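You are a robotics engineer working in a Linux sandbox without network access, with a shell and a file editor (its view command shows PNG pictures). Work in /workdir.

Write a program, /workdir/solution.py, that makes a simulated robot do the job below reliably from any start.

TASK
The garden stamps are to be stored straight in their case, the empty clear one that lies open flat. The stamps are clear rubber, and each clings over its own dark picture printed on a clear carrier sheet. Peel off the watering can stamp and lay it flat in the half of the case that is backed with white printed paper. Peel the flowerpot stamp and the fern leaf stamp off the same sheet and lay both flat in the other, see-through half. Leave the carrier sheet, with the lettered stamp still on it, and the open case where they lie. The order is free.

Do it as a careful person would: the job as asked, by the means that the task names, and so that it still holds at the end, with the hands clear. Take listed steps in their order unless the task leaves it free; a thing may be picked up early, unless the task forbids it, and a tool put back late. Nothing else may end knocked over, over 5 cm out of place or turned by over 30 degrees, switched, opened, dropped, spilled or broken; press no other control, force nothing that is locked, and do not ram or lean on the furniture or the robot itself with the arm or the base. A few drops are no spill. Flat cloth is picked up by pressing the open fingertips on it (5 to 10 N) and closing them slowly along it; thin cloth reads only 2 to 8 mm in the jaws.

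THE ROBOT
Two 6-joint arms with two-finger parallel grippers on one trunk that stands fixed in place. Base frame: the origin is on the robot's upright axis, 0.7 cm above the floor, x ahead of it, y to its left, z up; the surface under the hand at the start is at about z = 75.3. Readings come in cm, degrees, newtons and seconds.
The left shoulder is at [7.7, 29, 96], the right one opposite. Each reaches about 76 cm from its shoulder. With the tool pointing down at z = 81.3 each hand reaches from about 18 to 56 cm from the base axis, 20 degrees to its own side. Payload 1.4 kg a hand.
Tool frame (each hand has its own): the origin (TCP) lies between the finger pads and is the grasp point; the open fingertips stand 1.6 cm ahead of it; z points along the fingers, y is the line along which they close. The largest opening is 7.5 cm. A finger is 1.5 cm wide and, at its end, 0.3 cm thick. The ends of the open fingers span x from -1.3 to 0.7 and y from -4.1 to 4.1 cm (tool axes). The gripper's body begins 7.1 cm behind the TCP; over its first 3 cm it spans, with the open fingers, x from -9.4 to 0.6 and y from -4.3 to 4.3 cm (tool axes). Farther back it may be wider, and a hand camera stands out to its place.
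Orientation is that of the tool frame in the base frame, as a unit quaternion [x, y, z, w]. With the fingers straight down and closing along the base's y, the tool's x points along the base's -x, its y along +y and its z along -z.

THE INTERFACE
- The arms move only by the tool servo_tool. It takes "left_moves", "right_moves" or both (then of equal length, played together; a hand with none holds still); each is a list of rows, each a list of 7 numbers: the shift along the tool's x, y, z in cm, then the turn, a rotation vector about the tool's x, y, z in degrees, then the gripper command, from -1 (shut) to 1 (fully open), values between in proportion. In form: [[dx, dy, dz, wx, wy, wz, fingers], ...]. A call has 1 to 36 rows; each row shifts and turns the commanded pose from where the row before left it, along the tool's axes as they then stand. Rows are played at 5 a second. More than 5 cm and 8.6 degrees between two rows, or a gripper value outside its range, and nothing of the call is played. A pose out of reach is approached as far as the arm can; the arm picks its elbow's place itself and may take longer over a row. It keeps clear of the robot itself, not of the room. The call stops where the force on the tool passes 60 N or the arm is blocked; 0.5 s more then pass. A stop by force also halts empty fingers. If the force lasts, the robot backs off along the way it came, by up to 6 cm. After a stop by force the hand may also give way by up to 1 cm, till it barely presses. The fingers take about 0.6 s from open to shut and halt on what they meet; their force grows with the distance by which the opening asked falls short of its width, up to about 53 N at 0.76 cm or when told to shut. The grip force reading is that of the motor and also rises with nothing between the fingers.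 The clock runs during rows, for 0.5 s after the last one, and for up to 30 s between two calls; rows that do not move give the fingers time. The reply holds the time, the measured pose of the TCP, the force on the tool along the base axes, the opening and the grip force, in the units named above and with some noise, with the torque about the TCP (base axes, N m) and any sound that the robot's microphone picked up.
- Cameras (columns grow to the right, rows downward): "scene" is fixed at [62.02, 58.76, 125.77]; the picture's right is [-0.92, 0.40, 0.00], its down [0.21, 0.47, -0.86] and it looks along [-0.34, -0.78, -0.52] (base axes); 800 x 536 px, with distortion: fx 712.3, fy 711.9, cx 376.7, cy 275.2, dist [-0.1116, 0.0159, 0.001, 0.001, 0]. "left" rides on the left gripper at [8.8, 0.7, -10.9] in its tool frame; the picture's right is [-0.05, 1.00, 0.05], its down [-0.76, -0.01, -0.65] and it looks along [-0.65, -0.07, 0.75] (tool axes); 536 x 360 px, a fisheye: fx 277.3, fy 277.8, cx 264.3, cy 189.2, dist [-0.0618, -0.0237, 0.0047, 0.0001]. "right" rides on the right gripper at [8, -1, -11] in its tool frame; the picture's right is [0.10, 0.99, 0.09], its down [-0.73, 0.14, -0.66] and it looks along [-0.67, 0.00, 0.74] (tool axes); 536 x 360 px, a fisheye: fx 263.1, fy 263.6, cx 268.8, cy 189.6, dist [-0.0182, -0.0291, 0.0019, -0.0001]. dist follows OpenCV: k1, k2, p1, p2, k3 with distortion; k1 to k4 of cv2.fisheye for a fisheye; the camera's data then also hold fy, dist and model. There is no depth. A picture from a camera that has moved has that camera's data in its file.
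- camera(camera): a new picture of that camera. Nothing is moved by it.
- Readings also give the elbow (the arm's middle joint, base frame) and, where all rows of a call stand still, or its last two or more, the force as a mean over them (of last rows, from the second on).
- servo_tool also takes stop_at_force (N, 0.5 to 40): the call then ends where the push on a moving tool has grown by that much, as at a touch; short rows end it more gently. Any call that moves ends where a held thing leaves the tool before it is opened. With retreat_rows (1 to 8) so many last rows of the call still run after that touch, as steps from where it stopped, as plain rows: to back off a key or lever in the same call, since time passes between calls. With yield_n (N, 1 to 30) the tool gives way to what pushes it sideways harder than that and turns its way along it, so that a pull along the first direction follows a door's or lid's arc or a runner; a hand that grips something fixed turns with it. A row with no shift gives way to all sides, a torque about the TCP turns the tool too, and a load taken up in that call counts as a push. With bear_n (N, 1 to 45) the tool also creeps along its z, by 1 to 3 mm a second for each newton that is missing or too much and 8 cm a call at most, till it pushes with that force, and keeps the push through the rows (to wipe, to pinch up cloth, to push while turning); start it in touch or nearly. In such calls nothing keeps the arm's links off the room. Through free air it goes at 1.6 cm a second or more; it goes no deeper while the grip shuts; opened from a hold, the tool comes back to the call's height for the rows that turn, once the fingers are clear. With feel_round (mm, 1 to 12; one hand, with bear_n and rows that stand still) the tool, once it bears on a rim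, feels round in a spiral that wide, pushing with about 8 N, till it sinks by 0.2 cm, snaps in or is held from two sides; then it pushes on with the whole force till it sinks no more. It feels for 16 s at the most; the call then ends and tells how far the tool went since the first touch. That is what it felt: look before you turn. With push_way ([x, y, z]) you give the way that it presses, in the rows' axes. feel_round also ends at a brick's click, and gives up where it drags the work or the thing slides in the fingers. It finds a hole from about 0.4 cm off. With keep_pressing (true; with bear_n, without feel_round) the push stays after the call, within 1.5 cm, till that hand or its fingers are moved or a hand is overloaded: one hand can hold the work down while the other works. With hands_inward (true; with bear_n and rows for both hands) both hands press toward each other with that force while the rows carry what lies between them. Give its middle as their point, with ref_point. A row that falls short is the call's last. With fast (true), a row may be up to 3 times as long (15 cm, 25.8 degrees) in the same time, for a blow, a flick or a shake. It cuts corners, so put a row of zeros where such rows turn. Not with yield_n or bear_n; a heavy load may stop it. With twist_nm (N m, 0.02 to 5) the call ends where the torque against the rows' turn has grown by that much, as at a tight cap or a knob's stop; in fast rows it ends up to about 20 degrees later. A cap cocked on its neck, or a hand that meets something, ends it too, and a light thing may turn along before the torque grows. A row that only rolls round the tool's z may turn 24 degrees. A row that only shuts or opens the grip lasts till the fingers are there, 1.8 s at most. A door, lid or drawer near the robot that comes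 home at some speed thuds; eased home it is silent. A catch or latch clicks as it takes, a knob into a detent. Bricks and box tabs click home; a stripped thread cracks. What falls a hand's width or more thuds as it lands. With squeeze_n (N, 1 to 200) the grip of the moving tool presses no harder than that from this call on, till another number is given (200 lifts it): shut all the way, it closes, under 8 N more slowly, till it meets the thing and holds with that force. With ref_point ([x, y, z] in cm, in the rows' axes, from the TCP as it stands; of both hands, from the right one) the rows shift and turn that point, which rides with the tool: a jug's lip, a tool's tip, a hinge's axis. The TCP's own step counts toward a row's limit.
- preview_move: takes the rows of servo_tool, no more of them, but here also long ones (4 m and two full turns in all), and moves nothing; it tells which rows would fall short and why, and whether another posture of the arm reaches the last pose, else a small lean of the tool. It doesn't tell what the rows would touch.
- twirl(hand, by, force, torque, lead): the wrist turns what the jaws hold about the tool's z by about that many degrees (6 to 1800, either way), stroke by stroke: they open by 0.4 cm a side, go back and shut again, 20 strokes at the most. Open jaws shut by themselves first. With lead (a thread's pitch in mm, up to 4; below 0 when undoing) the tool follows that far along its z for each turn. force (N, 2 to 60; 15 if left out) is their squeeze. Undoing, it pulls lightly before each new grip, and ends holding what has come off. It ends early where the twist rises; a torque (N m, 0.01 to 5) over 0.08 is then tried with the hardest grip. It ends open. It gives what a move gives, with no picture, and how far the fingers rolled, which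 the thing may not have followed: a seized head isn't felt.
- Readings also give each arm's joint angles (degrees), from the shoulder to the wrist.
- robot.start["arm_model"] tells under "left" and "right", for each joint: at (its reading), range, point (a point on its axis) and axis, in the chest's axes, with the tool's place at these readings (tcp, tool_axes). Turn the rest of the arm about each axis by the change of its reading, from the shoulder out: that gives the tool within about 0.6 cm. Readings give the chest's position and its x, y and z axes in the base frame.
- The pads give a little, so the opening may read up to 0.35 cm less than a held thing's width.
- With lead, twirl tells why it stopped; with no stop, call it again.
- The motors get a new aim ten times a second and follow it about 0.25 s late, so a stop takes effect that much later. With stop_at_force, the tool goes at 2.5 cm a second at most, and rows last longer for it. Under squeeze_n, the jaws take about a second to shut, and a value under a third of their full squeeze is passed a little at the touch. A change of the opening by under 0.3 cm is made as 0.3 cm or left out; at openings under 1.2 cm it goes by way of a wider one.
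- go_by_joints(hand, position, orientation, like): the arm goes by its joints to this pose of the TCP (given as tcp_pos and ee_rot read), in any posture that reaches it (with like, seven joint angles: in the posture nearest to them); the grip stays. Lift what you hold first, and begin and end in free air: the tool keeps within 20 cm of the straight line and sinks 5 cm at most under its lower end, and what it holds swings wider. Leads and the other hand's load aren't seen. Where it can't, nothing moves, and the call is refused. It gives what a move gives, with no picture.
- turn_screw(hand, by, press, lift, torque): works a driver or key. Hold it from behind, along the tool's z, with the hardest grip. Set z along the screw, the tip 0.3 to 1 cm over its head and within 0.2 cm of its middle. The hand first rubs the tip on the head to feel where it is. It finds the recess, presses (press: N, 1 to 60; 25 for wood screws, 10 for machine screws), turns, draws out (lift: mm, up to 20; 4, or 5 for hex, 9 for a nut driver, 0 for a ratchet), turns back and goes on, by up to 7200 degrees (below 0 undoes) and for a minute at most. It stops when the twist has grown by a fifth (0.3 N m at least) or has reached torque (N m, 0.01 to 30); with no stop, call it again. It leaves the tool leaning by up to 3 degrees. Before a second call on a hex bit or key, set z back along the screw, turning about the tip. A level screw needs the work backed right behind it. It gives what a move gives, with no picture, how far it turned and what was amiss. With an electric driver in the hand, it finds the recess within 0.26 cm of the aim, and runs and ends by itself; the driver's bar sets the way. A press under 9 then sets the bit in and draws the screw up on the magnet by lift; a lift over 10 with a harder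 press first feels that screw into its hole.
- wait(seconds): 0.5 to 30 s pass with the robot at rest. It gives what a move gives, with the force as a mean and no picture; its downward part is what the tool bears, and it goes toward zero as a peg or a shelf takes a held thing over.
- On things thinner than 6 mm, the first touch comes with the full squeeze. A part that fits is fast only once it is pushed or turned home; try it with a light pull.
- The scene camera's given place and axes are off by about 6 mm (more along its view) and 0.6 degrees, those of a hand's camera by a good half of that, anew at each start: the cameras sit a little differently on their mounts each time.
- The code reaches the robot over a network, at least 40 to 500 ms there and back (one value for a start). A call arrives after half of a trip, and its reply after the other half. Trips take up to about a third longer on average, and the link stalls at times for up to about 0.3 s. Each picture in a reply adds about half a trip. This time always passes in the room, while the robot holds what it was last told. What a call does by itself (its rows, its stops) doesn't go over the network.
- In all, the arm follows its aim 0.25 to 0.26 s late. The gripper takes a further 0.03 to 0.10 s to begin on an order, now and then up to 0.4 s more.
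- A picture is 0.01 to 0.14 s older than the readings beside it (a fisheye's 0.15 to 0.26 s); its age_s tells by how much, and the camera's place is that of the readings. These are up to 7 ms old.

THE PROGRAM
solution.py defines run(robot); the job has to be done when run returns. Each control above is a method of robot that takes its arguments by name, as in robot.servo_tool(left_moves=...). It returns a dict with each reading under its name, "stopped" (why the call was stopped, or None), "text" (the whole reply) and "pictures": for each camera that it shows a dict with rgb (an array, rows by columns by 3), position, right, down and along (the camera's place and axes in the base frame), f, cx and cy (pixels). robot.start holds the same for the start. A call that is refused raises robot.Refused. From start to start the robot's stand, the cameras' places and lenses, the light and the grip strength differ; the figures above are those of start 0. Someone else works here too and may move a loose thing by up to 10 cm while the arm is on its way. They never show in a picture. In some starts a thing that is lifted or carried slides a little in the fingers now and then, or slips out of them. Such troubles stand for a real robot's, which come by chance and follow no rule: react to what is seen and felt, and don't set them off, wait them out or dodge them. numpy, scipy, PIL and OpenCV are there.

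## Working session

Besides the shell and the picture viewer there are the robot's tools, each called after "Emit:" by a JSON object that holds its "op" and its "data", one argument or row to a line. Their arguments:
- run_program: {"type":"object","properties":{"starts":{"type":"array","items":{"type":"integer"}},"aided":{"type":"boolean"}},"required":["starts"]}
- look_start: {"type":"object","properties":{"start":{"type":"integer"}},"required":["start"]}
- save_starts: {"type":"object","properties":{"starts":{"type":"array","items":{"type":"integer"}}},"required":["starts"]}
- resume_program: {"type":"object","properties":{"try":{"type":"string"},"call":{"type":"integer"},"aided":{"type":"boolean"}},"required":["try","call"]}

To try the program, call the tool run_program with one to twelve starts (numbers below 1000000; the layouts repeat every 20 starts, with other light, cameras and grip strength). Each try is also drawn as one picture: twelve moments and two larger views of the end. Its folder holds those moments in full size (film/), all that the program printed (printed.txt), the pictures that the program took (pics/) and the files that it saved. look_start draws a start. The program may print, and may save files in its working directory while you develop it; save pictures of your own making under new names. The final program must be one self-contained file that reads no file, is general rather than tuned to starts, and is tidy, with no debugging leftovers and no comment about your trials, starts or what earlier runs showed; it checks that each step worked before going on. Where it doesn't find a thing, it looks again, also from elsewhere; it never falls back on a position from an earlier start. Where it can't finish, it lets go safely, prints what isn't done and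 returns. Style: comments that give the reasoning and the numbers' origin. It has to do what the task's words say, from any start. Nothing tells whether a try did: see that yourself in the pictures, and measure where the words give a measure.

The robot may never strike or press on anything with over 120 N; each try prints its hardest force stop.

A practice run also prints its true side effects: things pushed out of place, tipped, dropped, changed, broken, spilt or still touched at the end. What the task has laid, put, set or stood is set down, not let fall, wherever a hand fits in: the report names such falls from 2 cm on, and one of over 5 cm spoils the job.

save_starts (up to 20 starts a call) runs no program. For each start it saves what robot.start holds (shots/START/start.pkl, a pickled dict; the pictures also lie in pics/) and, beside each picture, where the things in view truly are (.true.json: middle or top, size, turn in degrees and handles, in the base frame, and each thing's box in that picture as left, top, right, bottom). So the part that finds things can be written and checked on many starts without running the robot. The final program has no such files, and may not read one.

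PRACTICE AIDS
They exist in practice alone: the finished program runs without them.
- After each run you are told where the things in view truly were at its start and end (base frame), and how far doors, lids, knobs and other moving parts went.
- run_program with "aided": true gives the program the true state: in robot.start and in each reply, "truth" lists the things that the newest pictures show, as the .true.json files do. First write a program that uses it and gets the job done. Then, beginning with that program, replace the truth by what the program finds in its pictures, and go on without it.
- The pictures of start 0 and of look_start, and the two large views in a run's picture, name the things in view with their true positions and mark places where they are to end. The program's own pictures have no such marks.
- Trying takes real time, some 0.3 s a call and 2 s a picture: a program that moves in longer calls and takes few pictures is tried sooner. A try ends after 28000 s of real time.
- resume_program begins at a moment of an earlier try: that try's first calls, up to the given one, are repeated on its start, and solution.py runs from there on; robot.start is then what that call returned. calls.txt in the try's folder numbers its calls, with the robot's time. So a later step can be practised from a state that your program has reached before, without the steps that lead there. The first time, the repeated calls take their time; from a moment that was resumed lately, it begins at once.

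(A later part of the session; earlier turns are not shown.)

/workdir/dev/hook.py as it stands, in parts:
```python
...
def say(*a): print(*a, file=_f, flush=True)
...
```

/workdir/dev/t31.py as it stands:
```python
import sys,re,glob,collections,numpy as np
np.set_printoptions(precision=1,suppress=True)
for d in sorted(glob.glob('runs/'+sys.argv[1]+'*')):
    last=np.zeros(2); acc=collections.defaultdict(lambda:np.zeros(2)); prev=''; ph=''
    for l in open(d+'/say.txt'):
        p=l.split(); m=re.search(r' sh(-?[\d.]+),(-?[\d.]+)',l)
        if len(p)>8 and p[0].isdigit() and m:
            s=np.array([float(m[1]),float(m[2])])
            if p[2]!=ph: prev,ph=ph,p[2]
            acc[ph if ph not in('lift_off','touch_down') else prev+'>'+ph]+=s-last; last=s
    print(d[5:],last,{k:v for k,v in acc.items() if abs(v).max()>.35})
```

Emit:
{"op": "run_program", "data": {
  "starts": [9,22,0,4],
  "aided": true
}}

```text
start 9: the program ran to its end; ended at 1979 s after 1609 calls; force stops 0; side effects: none; picture: runs/030_start9/film.png
truly, at the start (base frame, cm): watering can stamp middle [58.7, 12.7, 75.6], turned 4.0 degrees; garden stamp case cover tray top [40.9, 13.4, 75.5], turned -86.0 degrees; flowerpot stamp middle [57.6, 1.8, 75.6], turned 4.0 degrees; garden stamp case base tray top [42.0, -1.5, 75.5], turned -86.0 degrees; fern stamp middle [61.7, 3.5, 75.6], turned 4.0 degrees; garden stamp case middle [42.0, -1.6, 75.6], turned -86.0 degrees; garden stamp case lid middle [40.9, 14.0, 75.5], turned to 90.0 degrees (shut 0.0, open 90.0); garden stamp case sleeve middle [40.9, 13.5, 75.3], turned to -0.0 degrees (shut 0.0, open 5.0); garden stamp case spine middle [41.4, 6.0, 75.3], turned to 90.0 degrees (shut 0.0, open 90.0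); watering can stamp sheet middle [59.4, 7.8, 75.4], turned 4.0 degrees; thank-you stamp middle [59.3, 8.4, 75.6], turned 4.0 degrees
truly, at the end (base frame, cm): watering can stamp middle [58.4, 12.8, 75.6], turned 3.0 degrees; garden stamp case cover tray top [40.9, 13.4, 75.5], turned -86.0 degrees; flowerpot stamp middle [57.1, 1.9, 75.6], turned 3.0 degrees; garden stamp case base tray top [42.0, -1.5, 75.5], turned -86.0 degrees; fern stamp middle [60.9, 3.2, 75.6], turned 3.0 degrees; watering can stamp sheet middle [59.0, 7.8, 75.4], turned 3.0 degrees; thank-you stamp middle [58.9, 8.4, 75.6], turned 3.0 degrees; desk mat middle [76.2, 8.8, 75.3], turned -87.0 degrees; garden stamp case middle [42.0, -1.6, 75.6], turned -86.0 degrees; garden stamp case spine middle [41.4, 6.0, 75.3], turned to 90.0 degrees (shut 0.0, open 90.0); moth stamp middle [81.9, 2.7, 75.6], turned -88.0 degrees; garden stamp case sleeve middle [40.9, 13.5, 75.3], turned to -0.0 degrees (shut 0.0, open 5.0); garden stamp case lid middle [40.9, 14.0, 75.5], turned to 90.0 degrees (shut 0.0, open 90.0); tea stamp case spine middle [79.0, -16.9, 76.6], turned to -0.0 degrees (shut 0.0, open 90.0); daisy stamp sheet middle [86.7, 2.9, 75.4], turned -88.0 degrees; cardstock sheet middle [62.5, 33.1, 75.2], its own corners [[53.4, 39.2, 75.2], [53.6, 26.5, 75.2], [71.7, 26.9, 75.2], [71.5, 39.6, 75.2]], 100% lying open
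truly, parts that move: garden stamp case lid turns from 0 (shut) to 90 (open) degrees: 90 at the start, 90 to 90 on the way, 90 at the end; garden stamp case sleeve turns from 0 (shut) to 5 (open) degrees: -0 at the start, -0 to -0 on the way, -0 at the end; garden stamp case spine turns from 0 (shut) to 90 (open) degrees: 90 at the start, 90 to 90 on the way, 90 at the end; tea stamp case spine turns from 0 (shut) to 90 (open) degrees: -0 at the start, -0 to -0 on the way, -0 at the end; tea stamp case sleeve turns from 0 (shut) to 5 (open) degrees: -0 at the start, -0 to -0 on the way, -0 at the end

start 22: the program crashed; ended at 392 s after 304 calls; force stops 0; side effects: none; picture: runs/030_start22/film.png
truly, at the start (base frame, cm): watering can stamp middle [62.1, 8.3, 76.1], turned 5.0 degrees; garden stamp case cover tray top [44.3, 8.8, 76.1], turned -85.0 degrees; flowerpot stamp middle [61.0, -2.6, 76.1], turned 5.0 degrees; garden stamp case base tray top [45.5, -6.1, 76.1], turned -85.0 degrees; fern stamp middle [65.2, -0.9, 76.1], turned 5.0 degrees; garden stamp case middle [45.5, -6.2, 76.1], turned -85.0 degrees; garden stamp case lid middle [44.2, 9.4, 76.0], turned to 90.0 degrees (shut 0.0, open 90.0); garden stamp case sleeve middle [44.3, 8.9, 75.8], turned to -0.0 degrees (shut 0.0, open 5.0); garden stamp case spine middle [44.9, 1.4, 75.9], turned to 90.0 degrees (shut 0.0, open 90.0); watering can stamp sheet middle [62.8, 3.3, 76.0], turned 5.0 degrees; thank-you stamp middle [62.7, 3.9, 76.1], turned 5.0 degrees; cardstock sheet middle [65.8, 28.7, 75.8], its own corners [[56.6, 34.8, 75.8], [56.9, 22.1, 75.8], [75.0, 22.5, 75.8], [74.6, 35.2, 75.8]], 100% lying open
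truly, at the end (base frame, cm): watering can stamp middle [65.2, 6.6, 76.2], turned 4.0 degrees; garden stamp case cover tray top [44.3, 8.8, 76.1], turned -85.0 degrees; flowerpot stamp middle [64.1, -4.3, 76.3], turned 4.0 degrees; garden stamp case base tray top [45.5, -6.1, 76.1], turned -85.0 degrees; fern stamp middle [67.9, -3.0, 76.3], turned 5.0 degrees; watering can stamp sheet middle [65.9, 1.6, 76.0], turned 4.0 degrees; thank-you stamp middle [65.8, 2.2, 76.3], turned 4.0 degrees; garden stamp case middle [45.5, -6.2, 76.1], turned -85.0 degrees; garden stamp case spine middle [44.9, 1.4, 75.9], turned to 90.0 degrees (shut 0.0, open 90.0); garden stamp case sleeve middle [44.3, 8.9, 75.8], turned to -0.0 degrees (shut 0.0, open 5.0); garden stamp case lid middle [44.2, 9.4, 76.0], turned to 90.0 degrees (shut 0.0, open 90.0); desk mat middle [83.1, 2.9, 76.0], turned -86.0 degrees; cardstock sheet middle [65.8, 28.7, 75.8], its own corners [[56.6, 34.8, 75.8], [56.9, 22.1, 75.8], [75.0, 22.5, 75.8], [74.6, 35.2, 75.8]], 100% lying open; tea stamp case spine middle [82.6, -21.2, 77.1], turned to -0.0 degrees (shut 0.0, open 90.0); tea stamp case sleeve middle [83.1, -27.9, 77.8], turned to -0.0 degrees (shut 0.0, open 5.0); daisy stamp sheet middle [93.7, -2.8, 76.2], turned -88.0 degrees
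truly, parts that move: garden stamp case lid turns from 0 (shut) to 90 (open) degrees: 90 at the start, 90 to 90 on the way, 90 at the end; garden stamp case sleeve turns from 0 (shut) to 5 (open) degrees: -0 at the start, -0 to -0 on the way, -0 at the end; garden stamp case spine turns from 0 (shut) to 90 (open) degrees: 90 at the start, 90 to 90 on the way, 90 at the end; tea stamp case spine turns from 0 (shut) to 90 (open) degrees: -0 at the start, -0 to -0 on the way, -0 at the end; tea stamp case sleeve turns from 0 (shut) to 5 (open) degrees: -0 at the start, -0 to -0 on the way, -0 at the end
Traceback (most recent call last):
  File "solution.py", line 1195, in run
    try: _run(robot)
         ~~~~^^^^^^^
  File "solution.py", line 1234, in _run
    job.take_hold(h, st, 0); job.pinch(h, 4.7, 12); foot = h.nib; w = h.width
    ~~~~~~~~~~~~~^^^^^^^^^^
  File "solution.py", line 990, in take_hold
    grip = self.hover(hand, stamp, shift, 1.0 if attempt else 0.6)
  File "solution.py", line 941, in hover
    raise Trouble('it lies out of reach')
<run_path>.Trouble: it lies out of reach

start 0: the program ran to its end; ended at 1876 s after 1508 calls; force stops 0; side effects: none; picture: runs/030_start0/film.png
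truly, at the start (base frame, cm): watering can stamp middle [56.4, 7.4, 75.7], turned 3.0 degrees; garden stamp case cover tray top [38.6, 8.5, 75.6], turned -87.0 degrees; flowerpot stamp middle [55.0, -3.5, 75.7], turned 3.0 degrees; garden stamp case base tray top [39.3, -6.4, 75.6], turned -87.0 degrees; fern stamp middle [59.1, -1.8, 75.7], turned 3.0 degrees; garden stamp case middle [39.3, -6.5, 75.7], turned -87.0 degrees; garden stamp case spine middle [38.9, 1.1, 75.4], turned to 90.0 degrees (shut 0.0, open 90.0); garden stamp case lid middle [38.6, 9.1, 75.6], turned to 90.0 degrees (shut 0.0, open 90.0); garden stamp case sleeve middle [38.6, 8.7, 75.4], turned to -0.0 degrees (shut 0.0, open 5.0); watering can stamp sheet middle [56.9, 2.4, 75.5], turned 3.0 degrees; thank-you stamp middle [56.9, 3.0, 75.7], turned 3.0 degrees; cardstock sheet middle [60.8, 27.6, 75.4], its own corners [[51.8, 34.1, 75.4], [51.7, 21.4, 75.4], [69.8, 21.2, 75.4], [69.9, 33.9, 75.4]], 100% lying open; tea stamp case spine middle [75.8, -22.8, 76.7], turned to -0.0 degrees (shut 0.0, open 90.0); desk mat middle [74.2, 3.2, 75.4], turned -87.0 degrees; tea stamp case sleeve middle [76.1, -29.4, 77.4], turned to -0.0 degrees (shut 0.0, open 5.0); tea stamp case lid middle [76.2, -29.9, 77.2], turned to -0.0 degrees (shut 0.0, open 90.0)
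truly, at the end (base frame, cm): watering can stamp middle [55.9, 5.3, 75.7], turned 4.0 degrees; garden stamp case cover tray top [38.6, 8.5, 75.6], turned -87.0 degrees; flowerpot stamp middle [54.7, -5.6, 75.7], turned 4.0 degrees; garden stamp case base tray top [39.3, -6.4, 75.6], turned -87.0 degrees; fern stamp middle [58.8, -4.1, 75.7], turned 33.0 degrees; watering can stamp sheet middle [56.5, 0.4, 75.6], turned 4.0 degrees; thank-you stamp middle [56.5, 1.0, 75.7], turned 4.0 degrees; desk mat middle [73.8, 1.5, 75.4], turned -86.0 degrees; garden stamp case middle [39.3, -6.5, 75.7], turned -87.0 degrees; garden stamp case spine middle [38.9, 1.1, 75.4], turned to 90.0 degrees (shut 0.0, open 90.0); moth stamp middle [79.6, -4.4, 75.7], turned -87.0 degrees; garden stamp case sleeve middle [38.6, 8.7, 75.4], turned to -0.0 degrees (shut 0.0, open 5.0); garden stamp case lid middle [38.6, 9.1, 75.6], turned to 90.0 degrees (shut 0.0, open 90.0); tea stamp case spine middle [75.8, -22.9, 76.7], turned to -0.0 degrees (shut 0.0, open 90.0); daisy stamp sheet middle [84.5, -4.2, 75.5], turned -87.0 degrees; tea stamp case sleeve middle [76.1, -29.5, 77.4], turned to -0.0 degrees (shut 0.0, open 5.0)
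truly, parts that move: garden stamp case spine turns from 0 (shut) to 90 (open) degrees: 90 at the start, 90 to 90 on the way, 90 at the end; garden stamp case lid turns from 0 (shut) to 90 (open) degrees: 90 at the start, 90 to 90 on the way, 90 at the end; garden stamp case sleeve turns from 0 (shut) to 5 (open) degrees: -0 at the start, -0 to -0 on the way, -0 at the end; tea stamp case spine turns from 0 (shut) to 90 (open) degrees: -0 at the start, -0 to -0 on the way, -0 at the end; tea stamp case sleeve turns from 0 (shut) to 5 (open) degrees: -0 at the start, -0 to -0 on the way, -0 at the end; tea stamp case lid turns from 0 (shut) to 90 (open) degrees: -0 at the start, -0 to -0 on the way, -0 at the end

start 4: the program ran to its end; ended at 2841 s after 2333 calls; force stops 0; side effects: none; picture: runs/030_start4/film.png
truly, at the start (base frame, cm): watering can stamp middle [60.1, 10.0, 77.3], turned 6.0 degrees; garden stamp case cover tray top [42.2, 10.0, 77.2], turned -84.0 degrees; flowerpot stamp middle [59.3, -1.0, 77.3], turned 6.0 degrees; garden stamp case base tray top [43.8, -4.8, 77.2], turned -84.0 degrees; fern stamp middle [63.4, 0.9, 77.3], turned 6.0 degrees; garden stamp case middle [43.8, -4.9, 77.3], turned -84.0 degrees; garden stamp case lid middle [42.2, 10.6, 77.2], turned to 90.0 degrees (shut 0.0, open 90.0); garden stamp case sleeve middle [42.2, 10.2, 77.0], turned to -0.0 degrees (shut 0.0, open 5.0); garden stamp case spine middle [43.0, 2.7, 77.1], turned to 90.0 degrees (shut 0.0, open 90.0); watering can stamp sheet middle [60.9, 5.0, 77.2], turned 6.0 degrees; thank-you stamp middle [60.8, 5.6, 77.3], turned 6.0 degrees; cardstock sheet middle [63.2, 30.4, 77.0], its own corners [[53.9, 36.3, 77.0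], [54.5, 23.6, 77.0], [72.6, 24.6, 77.0], [71.9, 37.2, 77.0]], 100% lying open
truly, at the end (base frame, cm): watering can stamp middle [56.6, 8.1, 77.3], turned 6.0 degrees; garden stamp case cover tray top [41.7, 9.9, 77.3], turned -83.0 degrees; flowerpot stamp middle [56.0, -3.1, 77.3], turned 4.0 degrees; garden stamp case base tray top [43.4, -4.9, 77.2], turned -83.0 degrees; fern stamp middle [60.2, -0.9, 77.3], turned 10.0 degrees; watering can stamp sheet middle [57.4, 3.1, 77.2], turned 6.0 degrees; thank-you stamp middle [57.4, 3.7, 77.4], turned 6.0 degrees; desk mat middle [74.6, 5.0, 77.0], turned -84.0 degrees; garden stamp case middle [43.4, -5.1, 77.3], turned -83.0 degrees; garden stamp case spine middle [42.5, 2.5, 77.1], turned to 90.0 degrees (shut 0.0, open 90.0); garden stamp case sleeve middle [41.7, 10.0, 77.0], turned to -0.0 degrees (shut 0.0, open 5.0); garden stamp case lid middle [41.6, 10.5, 77.2], turned to 90.0 degrees (shut 0.0, open 90.0); daisy stamp sheet middle [85.9, -0.1, 77.2], turned -85.0 degrees; tea stamp case spine middle [81.3, -19.0, 78.3], turned to -0.0 degrees (shut 0.0, open 90.0); cardstock sheet middle [63.2, 30.4, 77.0], its own corners [[53.9, 36.3, 77.0], [54.5, 23.6, 77.0], [72.6, 24.6, 77.0], [71.9, 37.2, 77.0]], 100% lying open; tea stamp case sleeve middle [82.0, -25.7, 79.0], turned to -0.0 degrees (shut 0.0, open 5.0)
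truly, parts that move: garden stamp case lid turns from 0 (shut) to 90 (open) degrees: 90 at the start, 90 to 90 on the way, 90 at the end; garden stamp case sleeve turns from 0 (shut) to 5 (open) degrees: -0 at the start, -0 to -0 on the way, -0 at the end; garden stamp case spine turns from 0 (shut) to 90 (open) degrees: 90 at the start, 90 to 90 on the way, 90 at the end; tea stamp case spine turns from 0 (shut) to 90 (open) degrees: -0 at the start, -0 to -0 on the way, -0 at the end; tea stamp case sleeve turns from 0 (shut) to 5 (open) degrees: -0 at the start, -0 to -0 on the way, -0 at the end; tea stamp case lid turns from 0 (shut) to 90 (open) degrees: -0 at the start, -0 to -0 on the way, -0 at the end
```

```bash
cd /workdir; for d in runs/030*; do echo $d; cut -c1-700 $d/brief.txt; echo; done; python3 dev/t31.py 030 | sed 's/array//g'
```

```text
runs/030_start0

0 fern: M+[30 w60:1.7] N-[26 !110:0.4:0.4 w6.23] y28 O+[31 m80:1.3] P+[25 m30:1.6] Q+[31 m80:1.3] (4.76-) y-18 M+[30 w50:1.6] N-[28 !90:0.4:0.4] O-[29 m50:0.4:0.4] P+[27 !75:1.8] Q+[27 w30:1.5] R+[28 !70:1.5] M+[28 m70:0.9] N-[28 !70:0.4:0.4] O-[27 !70:0.4:0.4] P+[25 m60:0.9 w5.73] (4.81-) y30 R-[25 m30:0.4:0.4 w5.31] y29 

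runs/030_start22

0 fern: P+[45 !75:1.9] Q+[44 m60:0.9] 

runs/030_start4

0 fern: O+[42 !60:1.6] P+[37 m45:1.6] Q+[34 w80:1.5] (4.67-) (4.83-) y29 (4.73-) y33z (4.73-) y47z P-[33 m30:0.3:0.3 w5.36] y43 Q-[33 m30:0.3:0.3 w5.39] y43 R-[32 m30:0.3:0.3 w5.47] y42 M-[33 m30:0.3:0.3] y42 N+[33 w50:1.7] (4.79-) P+[32 m60:1.3] Q+[30 w60:1.3] R+[29 !90:1.4] M+[34 w100:1.8] N+[29 !80:1.6] 

runs/030_start9

0 fern: M+[34 m70:1.7] N-[35 !70:0.3:0.3] O-[37 !30:0.3:0.3] P-[33 !60:0.3:0.3] Q-[29 m60:0.3:0.3] R+[34 w50:1.3] M+[27 m80:1.0] N-[34 m70:0.4:0.4] O-[29 !70:0.4:0.4] P+[31 !75:1.7] Q+[34 !80:1.6] R-[31 !70:0.3:0.3] M-[36 !90:0.3:0.3] N+[40 m50:0.6] O-[36 !70:0.4:0.3] y-12 P-[34 !75:0.3:0.3] y-12 Q+[31 m70:1.5] R-[36 m80:0.4:0.3] 

030_start0 [-0.4 -2. ] {'pinch': ([-0. , -0.9]), 'work': ([ 0.1, -0.4]), 'work_loose': ([-0.1, -0.5])}
030_start22 [ 3.1 -1.7] {'stand_on': ([ 0.9, -0.2]), 'pinch': ([ 2. , -0.2]), 'work': ([-0.3, -0.5]), 'let_go': ([ 0. , -0.4])}
030_start4 [-3.5 -1.9] {'stand_on': ([-0.4,  0. ]), 'pinch': ([-2.2, -1.1]), 'pinch>lift_off': ([-0.5, -0.4]), 'work_loose>lift_off': ([-0.4, -0.2])}
030_start9 [-0.4  0. ] {'stand_on': ([0.3, 0.4]), 'pinch': ([-0.5,  1.6]), 'work': ([-1.3, -2.4]), '_run>touch_down': ([0.4, 0.2])}
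```

```bash
cd /workdir
cat > dev/t32.py <<'E'
import sys,re,glob
for d in sorted(glob.glob('runs/'+sys.argv[1]+'*')):
    out=[]; new=False
    for l in open(d+'/say.txt'):
        m=re.match(r'## \| (\w+) n(\d+) x(\S+)',l)
        if m: new=True; n=int(m[2])
        m=re.match(r'## w([\d.]+)@',l)
        if m and new: out.append(m[1]); new=False
        if re.match(r'## ([A-Z][+-]|\(\d)',l): out.append('|')
    print(d[5:],' '.join(out))
E
for r in 028 029 030; do python3 dev/t32.py $r; done; grep -v -e '^FIT' -e '^CASE' -e touch_down -e lift_off runs/030_start22/say.txt | cut -c1-140 | sed -n 6,24p
```

```text
028_start0 5.52 | 5.7 | 6.37 | 5.5 | 5.43 | 5.5 | 5.52 | 5.5 |
028_start14 5.53 | 5.5 | 5.51 | 4.68 4.94 4.91 3.59 | 4.75 4.78 4.85 | 4.62 4.72 4.75 3.41 | 3.47 | 5.53 |
028_start38 5.51 | 4.62 4.6 4.71 | 5.53 | 5.53 | 4.58 4.62 5.97 | 5.53 | 5.51 | 5.49 |
028_start4 4.9 4.88 4.62 3.37 | 5.53 | 5.53 | 5.51 | 5.42 | 5.51 | 5.51 | 5.49 |
028_start5 5.5 | 5.5 | 4.61 4.67 4.74 3.39 | 4.74 4.58 4.86 | 4.58 4.58 4.8 3.49 | 4.64 4.74 4.74 3.58 | 3.26 | 4.74 5.5 |
028_start9 5.51 | 4.81 5.51 | 5.51 | 4.88 4.74 5.51 | 5.51 | 4.81 4.92 4.74 3.44 | 5.51 | 5.51 |
029_start0 5.52 | 5.52 | 4.92 4.81 4.83 4.71 | 4.76 5.11 4.9 5.29 | 5.57 | 5.29 5.52 | 5.36 | 5.75 | 5.5 | 5.52 | 5.82 | 5.75 | 5.5 | 5.5 | 4.74 4.88 4.76 5.13 | 5.52 |
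029_start38 5.53 | 5.53 | 5.49 | 5.49 | 5.53 | 5.53 | 5.49 | 5.51 | 5.49 | 5.49 | 5.51 | 5.51 | 5.49 | 5.51 | 5.53 | 2.17 |
029_start4 5.2 5.24 5.53 | 5.51 | 5.53 | 5.51 | 5.51 | 5.51 | 5.51 | 5.8 | 5.53 | 4.85 5.53 | 5.51 | 5.53 | 5.53 | 5.53 | 4.76 5.0 4.78 5.03 | 5.51 |
029_start9 5.51 | 5.51 | 5.51 | 5.51 | 5.48 | 4.77 4.81 4.85 4.85 | 5.51 | 4.74 4.7 5.51 | 4.88 4.92 4.62 5.44 | 4.92 5.07 5.51 | 4.7 4.77 4.88 4.77 | 2.18 | 2.18 | 2.15 | 2.18 | 2.18 |
030_start0 5.54 | 6.23 | 5.52 | 5.52 | 5.52 | 4.71 4.88 4.85 4.76 | 5.5 | 5.5 | 5.5 | 5.54 | 4.58 5.52 | 5.52 | 5.52 | 5.5 | 5.52 | 5.73 | 4.71 4.95 5.13 4.81 | 5.31 |
030_start22 5.52 | 5.49 | 4.73 4.76
030_start4 5.53 | 5.51 | 5.2 5.0 5.51 | 4.73 4.74 4.88 4.67 | 4.71 4.67 4.67 4.83 | 4.79 4.78 4.9 4.73 | 4.79 5.17 4.69 4.73 | 4.83 5.36 | 5.12 5.39 | 5.47 | 5.51 | 5.51 | 4.57 4.93 4.67 4.79 | 4.83 5.51 | 5.53 | 5.51 | 5.51 | 5.53 |
030_start9 5.51 | 4.7 5.51 | 5.48 | 4.81 4.74 5.51 | 5.51 | 5.51 | 5.51 | 5.51 | 5.51 | 5.51 | 5.51 | 5.51 | 5.51 | 5.51 | 5.51 | 5.51 | 5.51 | 5.51 |
## cal0.05
7 r hover 64.91,-0.56,81.12 a2.5,45.5,0.4 e-0.3,0.3,0.5 F-8,-4,0 w6.61,0 fern(2.0,-4.4) y0 t0 z0.0-0.3 sh0.0,0.0,0.0
30 r stand_on 65.23,-0.67,76.03 a1.7,45.3,0.1 e3.1,1.5,5.0 F-4,-2,6 w6.61,0 fern(2.0,-4.4) y0 t0 z0.0-0.3 sh0.0,0.0,0.0
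## | r45 n22 x-0.03
31 r pinch 65.25,-0.68,76.05 a1.7,45.4,0.1 e3.1,1.5,5.0 F2,2,5 w6.02,0 fern(2.0,-4.4) y0 t0 z0.0-0.3 sh0.0,0.0,0.0
32 r pinch 65.22,-0.64,76.06 a1.9,45.4,0.2 e3.1,1.5,5.0 F1,2,6 w5.63,1 fern(2.0,-4.4) y0 t0 z0.0-0.3 sh0.0,0.0,0.0
33 r pinch 65.24,-0.65,76.06 a1.9,45.4,0.2 e3.1,1.5,5.0 F0,0,5 w5.52,12 fern(2.0,-4.4) y0 t0 z0.0-0.3 sh0.0,0.0,0.0
34 r pinch 65.24,-0.65,76.06 a1.9,45.4,0.2 e3.1,1.5,5.0 F2,1,5 w5.52,12 fern(2.0,-4.4) y0 t0 z0.0-0.3 sh0.0,0.0,0.0
35 r pinch 65.24,-0.65,76.06 a1.9,45.4,0.2 e3.1,1.5,5.0 F1,1,4 w5.52,12 fern(2.0,-4.4) y0 t0 z0.0-0.3 sh0.0,0.0,0.0
## w5.52@35
36 r work 65.26,-0.65,76.18 a1.9,45.6,-0.1 e1.3,1.1,2.1 F-2,-1,4 w5.52,12 fern(1.9,-4.4) y0 t0 z0.0-0.3 sh0.0,0.0,0.0
37 r work 65.33,-0.74,76.21 a1.7,45.7,-0.2 e1.5,1.4,2.3 F7,4,2 w5.52,12 fern(1.9,-4.4) y0 t0 z0.0-0.3 sh0.0,0.0,0.0
38 r work 65.34,-0.81,76.21 a1.8,45.8,-0.8 e1.6,1.6,2.4 F2,2,3 w5.52,12 fern(2.0,-4.4) y0 t0 z0.0-0.4 sh-0.1,0.0,0.0
39 r work 65.42,-0.87,76.57 a2.4,46.1,-2.3 e0.0,0.0,0.0 F0,0,-0 w4.7,0 fern(2.1,-4.3) y0 t3 z0.3-1.9 sh-0.1,-0.3,0.0 stopped in row 1 (right
## LEFT@39:work
40 r work 65.11,-0.93,76.18 a1.9,45.2,-1.0 e1.5,0.5,2.7 F-10,-6,4 w4.7,0 fern(1.9,-4.4) y0 t1 z0.1-1.7 sh-0.1,-0.3,0.0
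41 r pinch 65.16,-0.80,76.14 a1.9,45.2,-0.1 e1.5,0.6,2.7 F3,2,3 w4.42,0 fern(1.9,-4.4) y0 t1 z0.2-1.8 sh0.0,-0.1,0.0
42 r pinch 65.13,-0.57,76.14 a2.0,45.2,0.2 e1.5,0.8,2.7 F-6,-3,6 w3.89,0 fern(1.8,-4.2) y0 t0 z0.2-2.0 sh0.0,-0.2,0.0
43 r pinch 65.15,-0.57,76.16 a2.2,45.4,0.3 e1.5,0.8,2.7 F-4,-3,4 w3.58,0 fern(1.9,-4.1) y0 t0 z0.2-2.1 sh0.1,-0.2,0.0
```

```bash
cd /workdir && cat dev/lg.py; grep -v -e '^FIT' -e '^CASE' -e touch_down -e lift_off runs/028_start4/say.txt | cut -c1-125 | sed -n 6,45p
```

```text
import sys,glob,pickle,os; sys.path.insert(0,'/workdir/dev')
import geo
for _f in sorted(glob.glob('/workdir/src/*.py')): exec(open(_f).read())
def load(run):
    L=pickle.load(open(f'/workdir/runs/{run}/log.pkl','rb'))
    F=sorted((f for f in glob.glob(f'/workdir/runs/{run}/pics/*.png') if '/000_' not in f and 'scene' not in f),key=lambda f:int(os.path.basename(f).split('_')[0]))
    for e,f in zip(L,F): e['file']=f; e['run']=run
    return {e['n']:e for e in L if 'file' in e}
def view(e):
    v=View(geo.loadpic(e['file']))
    for b in gripper_blocks(e['width']): v.hide(b,e['mount'])
    return v
def mont(ims,cols,out='/workdir/dev/m.png'):
    ims=[np.uint8(np.clip(i,0,255)) for i in ims]; ims=[np.dstack([i]*3) if i.ndim==2 else i for i in ims]
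    ims+=[0*ims[0]]*(-len(ims)%cols)
    cv2.imwrite(out,np.vstack([np.hstack(ims[i:i+cols]) for i in range(0,len(ims),cols)]))
def show(items,cols=3,crop=np.s_[20:280,70:470],scale=1):
    ims=[]
    for r,n in items:
        a=cv2.imread(load(r)[n]['file'])[crop].astype('f4'); a=(a/np.percentile(a,99.5))**.7*255
        ims.append(cv2.resize(a,None,fx=scale,fy=scale,interpolation=cv2.INTER_CUBIC if scale>1 else cv2.INTER_AREA))
    mont(ims,cols)
NM = {'sheet': 'watering can stamp sheet', 'pot': 'flowerpot stamp', 'fern': 'fern stamp', 'can': 'watering can stamp', 'case': 'garden stamp case'}
## cal0.18
6 r calibrate 54.09,3.64,88.63 a0.6,33.2,0.9 e0.0,-0.0,0.2 F0,0,1 w7.5,0 fern(2.1,-4.3) y0 t0 z0.0-0.3 sh0.0,0.0,0.0
## cal0.10
8 r calibrate 54.23,-0.51,88.03 a-0.4,32.6,0.3 e0.2,-0.2,-0.4 F7,5,2 w7.5,0 fern(2.1,-4.3) y0 t0 z0.0-0.3 sh0.0,0.0,0.0
## cal0.17
10 r calibrate 54.27,1.46,87.75 a0.4,33.5,1.2 e0.2,-0.2,0.8 F-6,-5,-1 w7.5,0 fern(2.1,-4.3) y0 t0 z0.0-0.3 sh0.0,0.0,0.0
12 r hover 63.36,2.28,83.16 a5.3,42.5,0.3 e0.0,0.1,0.5 F-11,-6,-0 w6.49,0 fern(2.1,-4.3) y0 t0 z0.0-0.3 sh0.0,0.0,0.0
14 r hover 64.27,1.68,83.78 a5.4,42.0,0.4 e-0.1,0.2,0.3 F0,1,-0 w6.49,0 fern(2.1,-4.3) y0 t0 z0.0-0.3 sh0.0,0.0,0.0
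41 r stand_on 64.08,1.80,78.47 a5.9,42.7,0.1 e3.1,1.8,4.9 F-10,-6,5 w6.49,0 fern(2.0,-4.4) y0 t0 z0.0-0.3 sh0.0,0.1,0.0
## | r43 n26 x0.07
42 r pinch 64.09,1.78,78.54 a5.9,42.4,0.1 e3.1,1.8,4.9 F-5,-3,4 w5.93,1 fern(2.1,-4.3) y0 t0 z0.0-0.3 sh0.0,0.0,0.0
43 r pinch 64.05,1.81,78.52 a6.0,42.4,0.2 e3.1,1.9,4.9 F2,2,6 w5.68,2 fern(2.1,-4.3) y0 t0 z0.0-0.3 sh0.0,0.0,0.0
44 r pinch 64.02,1.82,78.48 a6.0,42.4,0.2 e3.0,1.9,4.9 F5,4,6 w5.42,3 fern(2.1,-4.3) y0 t0 z0.0-0.3 sh0.0,0.0,0.0
45 r pinch 64.15,1.83,78.56 a6.0,42.8,0.2 e3.2,1.9,5.0 F-0,0,5 w5.1,6 fern(2.1,-4.3) y0 t0 z0.0-0.3 sh0.0,0.0,0.0
46 r pinch 64.17,1.85,78.62 a6.0,42.9,0.2 e3.2,1.9,5.0 F-0,-0,5 w4.9,12 fern(2.1,-4.3) y0 t0 z0.0-0.3 sh0.0,0.0,0.0
## w4.9@46
51 r let_go 64.00,1.77,78.91 a6.0,42.4,-0.1 e-0.2,-0.1,-0.5 F2,2,-1 w6.83,0 fern(2.1,-4.3) y0 t0 z0.0-0.3 sh-0.2,-0.1,0.0
52 r let_go 63.80,1.36,82.17 a5.9,40.9,-0.9 e-0.4,-0.5,-1.7 F-9,-7,-2 w6.83,0 fern(2.1,-4.3) y0 t0 z0.0-0.3 sh-0.2,-0.1,0.0
53 r hover 63.86,1.51,83.67 a6.0,39.8,-0.1 e0.0,-0.1,0.3 F3,1,1 w6.54,0 fern(2.1,-4.3) y0 t0 z0.0-0.3 sh-0.2,-0.1,0.0
75 r stand_on 64.06,1.75,82.89 a5.4,39.0,-0.0 e-0.4,0.2,-0.0 F-2,-0,1 w6.54,0 fern(2.1,-4.3) y0 t0 z0.0-0.3 sh-0.2,-0.1,0.0
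118 r stand_on 63.43,2.07,81.66 a5.7,39.5,-0.5 e-0.4,-0.2,-1.2 F4,3,-1 w6.54,0 fern(2.1,-4.3) y0 t0 z0.0-0.3 sh0.2,0.1,0.0
130 r stand_on 63.68,1.42,80.61 a5.8,37.5,-1.1 e-0.8,-0.1,-1.5 F0,-1,-2 w6.54,0 fern(2.1,-4.3) y0 t0 z0.0-0.3 sh0.2,0.1,0.0
172 r stand_on 63.55,2.58,82.62 a5.8,40.1,0.1 e-0.6,-0.1,-0.9 F-1,0,-2 w6.54,0 fern(2.1,-4.3) y0 t0 z0.0-0.3 sh0.5,0.4,0.0
200 r stand_on 64.64,3.07,79.31 a5.5,41.7,1.4 e2.9,1.7,5.1 F6,4,5 w6.54,0 fern(2.0,-4.3) y0 t0 z0.0-0.3 sh1.0,0.7,0.0
## | r42 n146 x0.17
201 r pinch 64.63,3.05,79.30 a5.6,41.6,1.5 e2.9,1.7,5.1 F3,2,6 w6.02,4 fern(2.0,-4.3) y0 t0 z0.0-0.3 sh1.0,0.6,0.0
202 r pinch 64.50,2.85,79.12 a5.8,41.3,0.7 e2.8,1.5,4.9 F3,2,6 w5.71,0 fern(2.0,-4.3) y0 t0 z0.0-0.3 sh1.0,0.6,0.0
203 r pinch 64.48,2.76,79.10 a5.8,41.2,0.5 e2.8,1.4,4.9 F-0,0,7 w5.41,0 fern(2.0,-4.4) y0 t0 z0.0-0.3 sh0.9,0.7,0.0
204 r pinch 64.52,2.76,79.13 a5.7,41.3,0.5 e2.8,1.4,4.9 F-3,-2,7 w5.13,1 fern(2.0,-4.4) y0 t0 z0.0-0.3 sh0.9,0.7,0.0
205 r pinch 64.51,2.72,79.13 a5.7,41.2,0.3 e2.8,1.4,4.9 F-2,-1,6 w4.88,2 fern(2.1,-4.3) y0 t0 z0.0-0.3 sh0.9,0.7,0.0
## w4.88@205
210 r let_go 64.16,2.44,79.88 a5.6,40.4,-0.2 e-0.3,-0.2,-0.4 F1,0,-2 w6.83,0 fern(2.1,-4.3) y0 t0 z0.0-0.3 sh0.9,0.7,0.0
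211 r let_go 63.26,2.62,82.41 a6.0,39.7,-0.5 e-0.9,0.1,-2.4 F-0,2,-3 w6.83,0 fern(2.1,-4.3) y0 t0 z0.0-0.3 sh0.9,0.7,0.0
212 r hover 64.52,2.65,81.19 a5.6,43.6,-0.7 e-0.6,-0.2,-2.0 F5,3,-1 w6.53,0 fern(2.1,-4.3) y0 t0 z0.0-0.3 sh0.9,0.7,0.0
## fit0.70
240 r stand_on 65.14,2.04,82.45 a5.3,44.8,-0.9 e-0.6,-0.4,-2.0 F-3,-3,-2 w6.53,0 fern(2.1,-4.3) y0 t0 z0.0-0.3 sh0.9,0.7,0.0
264 r stand_on 64.91,2.36,78.58 a5.1,45.0,0.1 e2.8,1.6,5.2 F4,2,6 w6.53,0 fern(2.1,-4.3) y0 t0 z0.0-0.3 sh0.9,0.7,0.0
## | r45 n51 x-0.04
265 r pinch 64.92,2.32,78.57 a5.1,44.8,0.1 e2.8,1.6,5.2 F-6,-3,7 w5.93,0 fern(2.1,-4.3) y0 t0 z0.0-0.3 sh0.9,0.7,0.0
266 r pinch 64.93,2.39,78.55 a5.2,45.0,0.1 e2.8,1.6,5.1 F3,3,8 w5.63,0 fern(2.0,-4.4) y0 t0 z0.0-0.3 sh0.9,0.7,0.0
```

```bash
cd /workdir && grep -v -e '^FIT' -e '^CASE' -e touch_down -e lift_off -e '^## w' runs/030_start22/say.txt | cut -c1-125 | sed 's/fern.*sh/sh/' | sed -n '30,75p' | grep -v -e ' work ' -e let_go
```

```text
71 r _run 65.26,-1.07,82.05 a2.7,43.6,-0.5 e-0.4,-0.2,-1.0 F2,2,-1 w0.64,0 sh0.2,-0.2,0.0
93 r _run 65.32,-0.95,81.72 a2.7,43.7,-0.4 e-0.4,-0.2,-1.2 F-0,-1,-1 w0.64,0 sh0.2,-0.2,0.0
95 r hover 64.55,-1.44,79.98 a2.6,42.6,-0.9 e-0.4,-0.3,-0.7 F-2,-0,-1 w6.66,0 sh0.2,-0.2,0.0
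120 r stand_on 65.09,-0.94,76.02 a2.3,44.3,0.2 e3.2,1.3,4.8 F2,1,6 w6.69,0 sh0.3,-0.2,0.0
## | r44 n24 x0.03
121 r pinch 65.08,-0.90,76.03 a2.3,44.3,0.2 e3.2,1.4,4.8 F2,0,6 w6.3,2 sh0.3,-0.2,0.0
122 r pinch 65.06,-0.91,76.04 a2.3,44.3,0.2 e3.2,1.4,4.8 F0,0,6 w5.94,2 sh0.3,-0.2,0.0
123 r pinch 65.06,-0.92,76.03 a2.3,44.1,0.2 e3.2,1.4,4.8 F1,1,6 w5.71,4 sh0.3,-0.2,0.0
124 r pinch 65.05,-0.96,76.03 a2.2,44.1,0.2 e3.2,1.3,4.8 F-2,-1,5 w5.49,12 sh0.3,-0.1,0.0
125 r pinch 65.05,-0.96,76.04 a2.2,44.1,0.2 e3.2,1.3,4.8 F-1,-1,5 w5.49,12 sh0.3,-0.1,0.0
126 r pinch 65.05,-0.96,76.04 a2.2,44.1,0.2 e3.2,1.3,4.8 F-0,-0,6 w5.49,12 sh0.3,-0.1,0.0
## LEFT@135:work
137 r pinch 64.81,-1.15,76.13 a2.2,43.5,-0.1 e1.4,0.5,2.6 F-11,-8,4 w4.62,3 sh0.1,-0.4,0.0
138 r pinch 64.77,-1.09,76.14 a2.4,43.4,0.1 e1.3,0.6,2.6 F-6,-3,3 w4.31,1 sh0.1,-0.4,0.0
139 r pinch 64.71,-1.04,76.17 a2.3,43.4,-0.0 e1.3,0.6,2.7 F-3,-2,3 w3.95,1 sh0.1,-0.4,0.0
140 r pinch 64.71,-1.08,76.17 a2.4,43.3,0.1 e1.3,0.6,2.7 F5,3,4 w3.58,1 sh0.1,-0.5,0.0
141 r pinch 64.62,-1.01,76.16 a2.3,43.1,-0.0 e1.2,0.7,2.7 F2,1,3 w3.22,1 sh0.2,-0.5,0.0
145 r _run 64.49,-1.31,78.05 a2.2,42.3,-0.8 e-0.6,-0.4,-1.0 F-2,-0,-1 w3.28,0 sh0.2,-0.4,0.0
## Q+[44 m60:0.9]
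147 r _run 64.92,-1.44,77.95 a2.4,43.8,-0.9 e-0.8,-0.2,-1.3 F7,5,-1 w3.28,0 sh0.2,-0.4,0.0
165 r _run 65.59,-1.48,82.10 a2.6,45.1,-0.6 e-0.2,-0.2,-0.6 F4,3,-1 w0.5,0 sh0.2,-0.7,0.0
185 r _run 65.59,-1.52,80.59 a2.4,44.6,-1.1 e-0.5,-0.4,-2.0 F-4,-2,-3 w0.5,0 sh0.4,-1.2,0.0
187 r hover 64.87,-1.75,80.09 a3.8,42.6,-1.0 e-0.3,-0.2,-0.6 F2,1,-0 w6.64,0 sh0.4,-1.2,0.0
210 r stand_on 64.80,-2.50,76.08 a5.2,41.8,-0.1 e2.6,1.3,4.7 F-9,-5,5 w6.64,0 sh1.3,-1.4,0.0
## | r42 n22 x0.04
211 r pinch 64.74,-2.48,76.10 a5.3,41.5,-0.3 e2.5,1.3,4.8 F-4,-3,11 w6.24,0 sh1.7,-1.4,0.0
212 r pinch 64.84,-2.43,76.06 a5.3,42.0,-0.0 e2.6,1.3,4.7 F2,2,5 w5.94,0 sh2.1,-1.5,0.0
213 r pinch 64.73,-2.47,76.09 a5.2,41.9,-0.1 e2.5,1.3,4.7 F1,-1,3 w5.63,0 sh2.3,-1.5,0.0
214 r pinch 64.74,-2.49,76.09 a5.2,41.7,-0.2 e2.5,1.3,4.7 F-6,-4,12 w5.32,0 sh2.6,-1.5,0.0
215 r pinch 64.82,-2.49,76.11 a5.2,41.9,-0.4 e2.6,1.3,4.8 F-3,-2,6 w5.04,0 sh2.6,-1.5,0.0
216 r pinch 64.87,-2.50,76.09 a5.2,41.9,-0.3 e2.7,1.3,4.7 F-2,-1,7 w4.73,0 sh2.6,-1.5,0.0
```

```bash
cd /workdir
for s in 4 0; do awk '/ stand_on /{l=$1" "$5" "$9" "$10" "$11" "$12} /^## \|/{m=$3" "$4" "$5; n=1} /^## w/{if(n)print l, m, $2; n=0} /^## ([A-Z][+-]|\()/{print "   ",$0}' runs/030_start$s/say.txt | sed -n '8,26p'; echo; done
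```

```text
    ## Q+[34 w80:1.5]
425 a6.9,39.8,0.1 fern(2.2,-4.8) y0 t0 z0.0-0.3 r40 n54 x0.02 w4.73@431
514 a6.5,36.8,0.0 fern(1.6,-5.1) y0 t0 z0.0-0.3 r37 n73 x-0.01 w4.74@522
587 a7.2,40.3,0.2 fern(1.5,-5.1) y0 t0 z0.0-0.3 r40 n57 x0.06 w4.88@593
652 a6.8,38.3,0.1 fern(1.3,-5.0) y-2 t0 z0.0-0.3 r38 n49 x0.07 w4.67@658
    ## (4.67-)
695 a3.2,36.8,0.1 fern(1.3,-5.2) y-4 t0 z0.0-0.3 r37 n22 x0.10 w4.71@702
724 a2.8,35.3,0.1 fern(1.1,-5.3) y-3 t0 z0.0-0.3 r35 n16 x-0.01 w4.67@730
756 a2.7,35.0,0.1 fern(1.5,-5.6) y12 t0 z0.0-0.3 r35 n18 x0.06 w4.67@762
785 a2.6,34.7,-0.3 fern(1.5,-5.5) y20 t0 z0.0-0.3 r35 n16 x0.07 w4.83@791
    ## (4.83-)
888 a35.7,36.7,0.3 fern(1.5,-5.7) y29 t0 z0.0-0.3 r37 n83 x0.08 w4.79@894
957 a35.2,31.8,0.4 fern(0.6,-5.9) y29 t6 z0.0-0.7 r32 n51 x-0.09 w4.78@963
992 a35.5,35.8,0.3 fern(0.2,-6.1) y29 t6 z0.0-0.7 r36 n20 x0.02 w4.9@998
1028 a35.5,33.4,0.5 fern(0.1,-6.3) y33 t5 z-0.1-0.7 r33 n20 x0.08 w4.73@1034
    ## (4.73-)
1068 a39.2,31.5,0.2 fern(-0.1,-6.2) y33 t6 z-0.1-0.7 r31 n20 x0.14 w4.79@1074
1123 a39.5,29.6,0.5 fern(0.2,-6.3) y40 t5 z0.0-0.7 r30 n42 x-0.05 w5.17@1129
1208 a39.3,30.5,0.5 fern(0.4,-6.1) y38 t9 z0.0-0.9 r30 n71 x0.12 w4.69@1214

    ## P+[25 m30:1.6]
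359 a0.1,30.9,0.3 fern(1.8,-3.9) y0 t0 z0.1-0.4 r31 n24 x-0.11 w5.52@364
    ## Q+[31 m80:1.3]
440 a5.1,25.0,-0.4 fern(1.0,-4.8) y5 t0 z0.1-0.4 r25 n16 x-0.04 w4.71@446
474 a5.1,23.1,-0.3 fern(1.1,-4.1) y-11 t1 z0.1-0.4 r23 n18 x-0.11 w4.88@480
525 a4.9,25.7,-0.1 fern(1.2,-3.9) y-12 t1 z0.1-0.4 r26 n37 x0.12 w4.85@531
558 a5.1,23.5,0.2 fern(1.2,-3.9) y-12 t1 z0.1-0.4 r23 n18 x-0.10 w4.76@564
    ## (4.76-)
599 a-18.1,29.8,-0.0 fern(1.1,-3.9) y-18 t0 z0.1-0.4 r30 n20 x-0.05 w5.5@604
    ## M+[30 w50:1.6]
671 a-1.1,27.8,-0.1 fern(1.6,-4.4) y-1 t0 z0.1-0.4 r28 n18 x-0.06 w5.5@676
    ## N-[28 !90:0.4:0.4]
745 a-3.0,29.3,-0.2 fern(1.5,-4.4) y-1 t0 z0.1-0.4 r29 n43 x-0.14 w5.5@750
    ## O-[29 m50:0.4:0.4]
800 a-2.0,27.5,0.0 fern(1.5,-4.5) y-1 t0 z0.1-0.4 r27 n30 x0.12 w5.54@805
    ## P+[27 !75:1.8]
868 a-0.1,29.5,-0.1 fern(2.2,-4.2) y0 t0 z0.1-0.4 r29 n20 x-0.08 w4.58@873
899 a-0.4,27.4,-0.3 fern(1.9,-4.3) y0 t0 z0.1-0.4 r27 n18 x0.05 w5.52@904
    ## Q+[27 w30:1.5]
```

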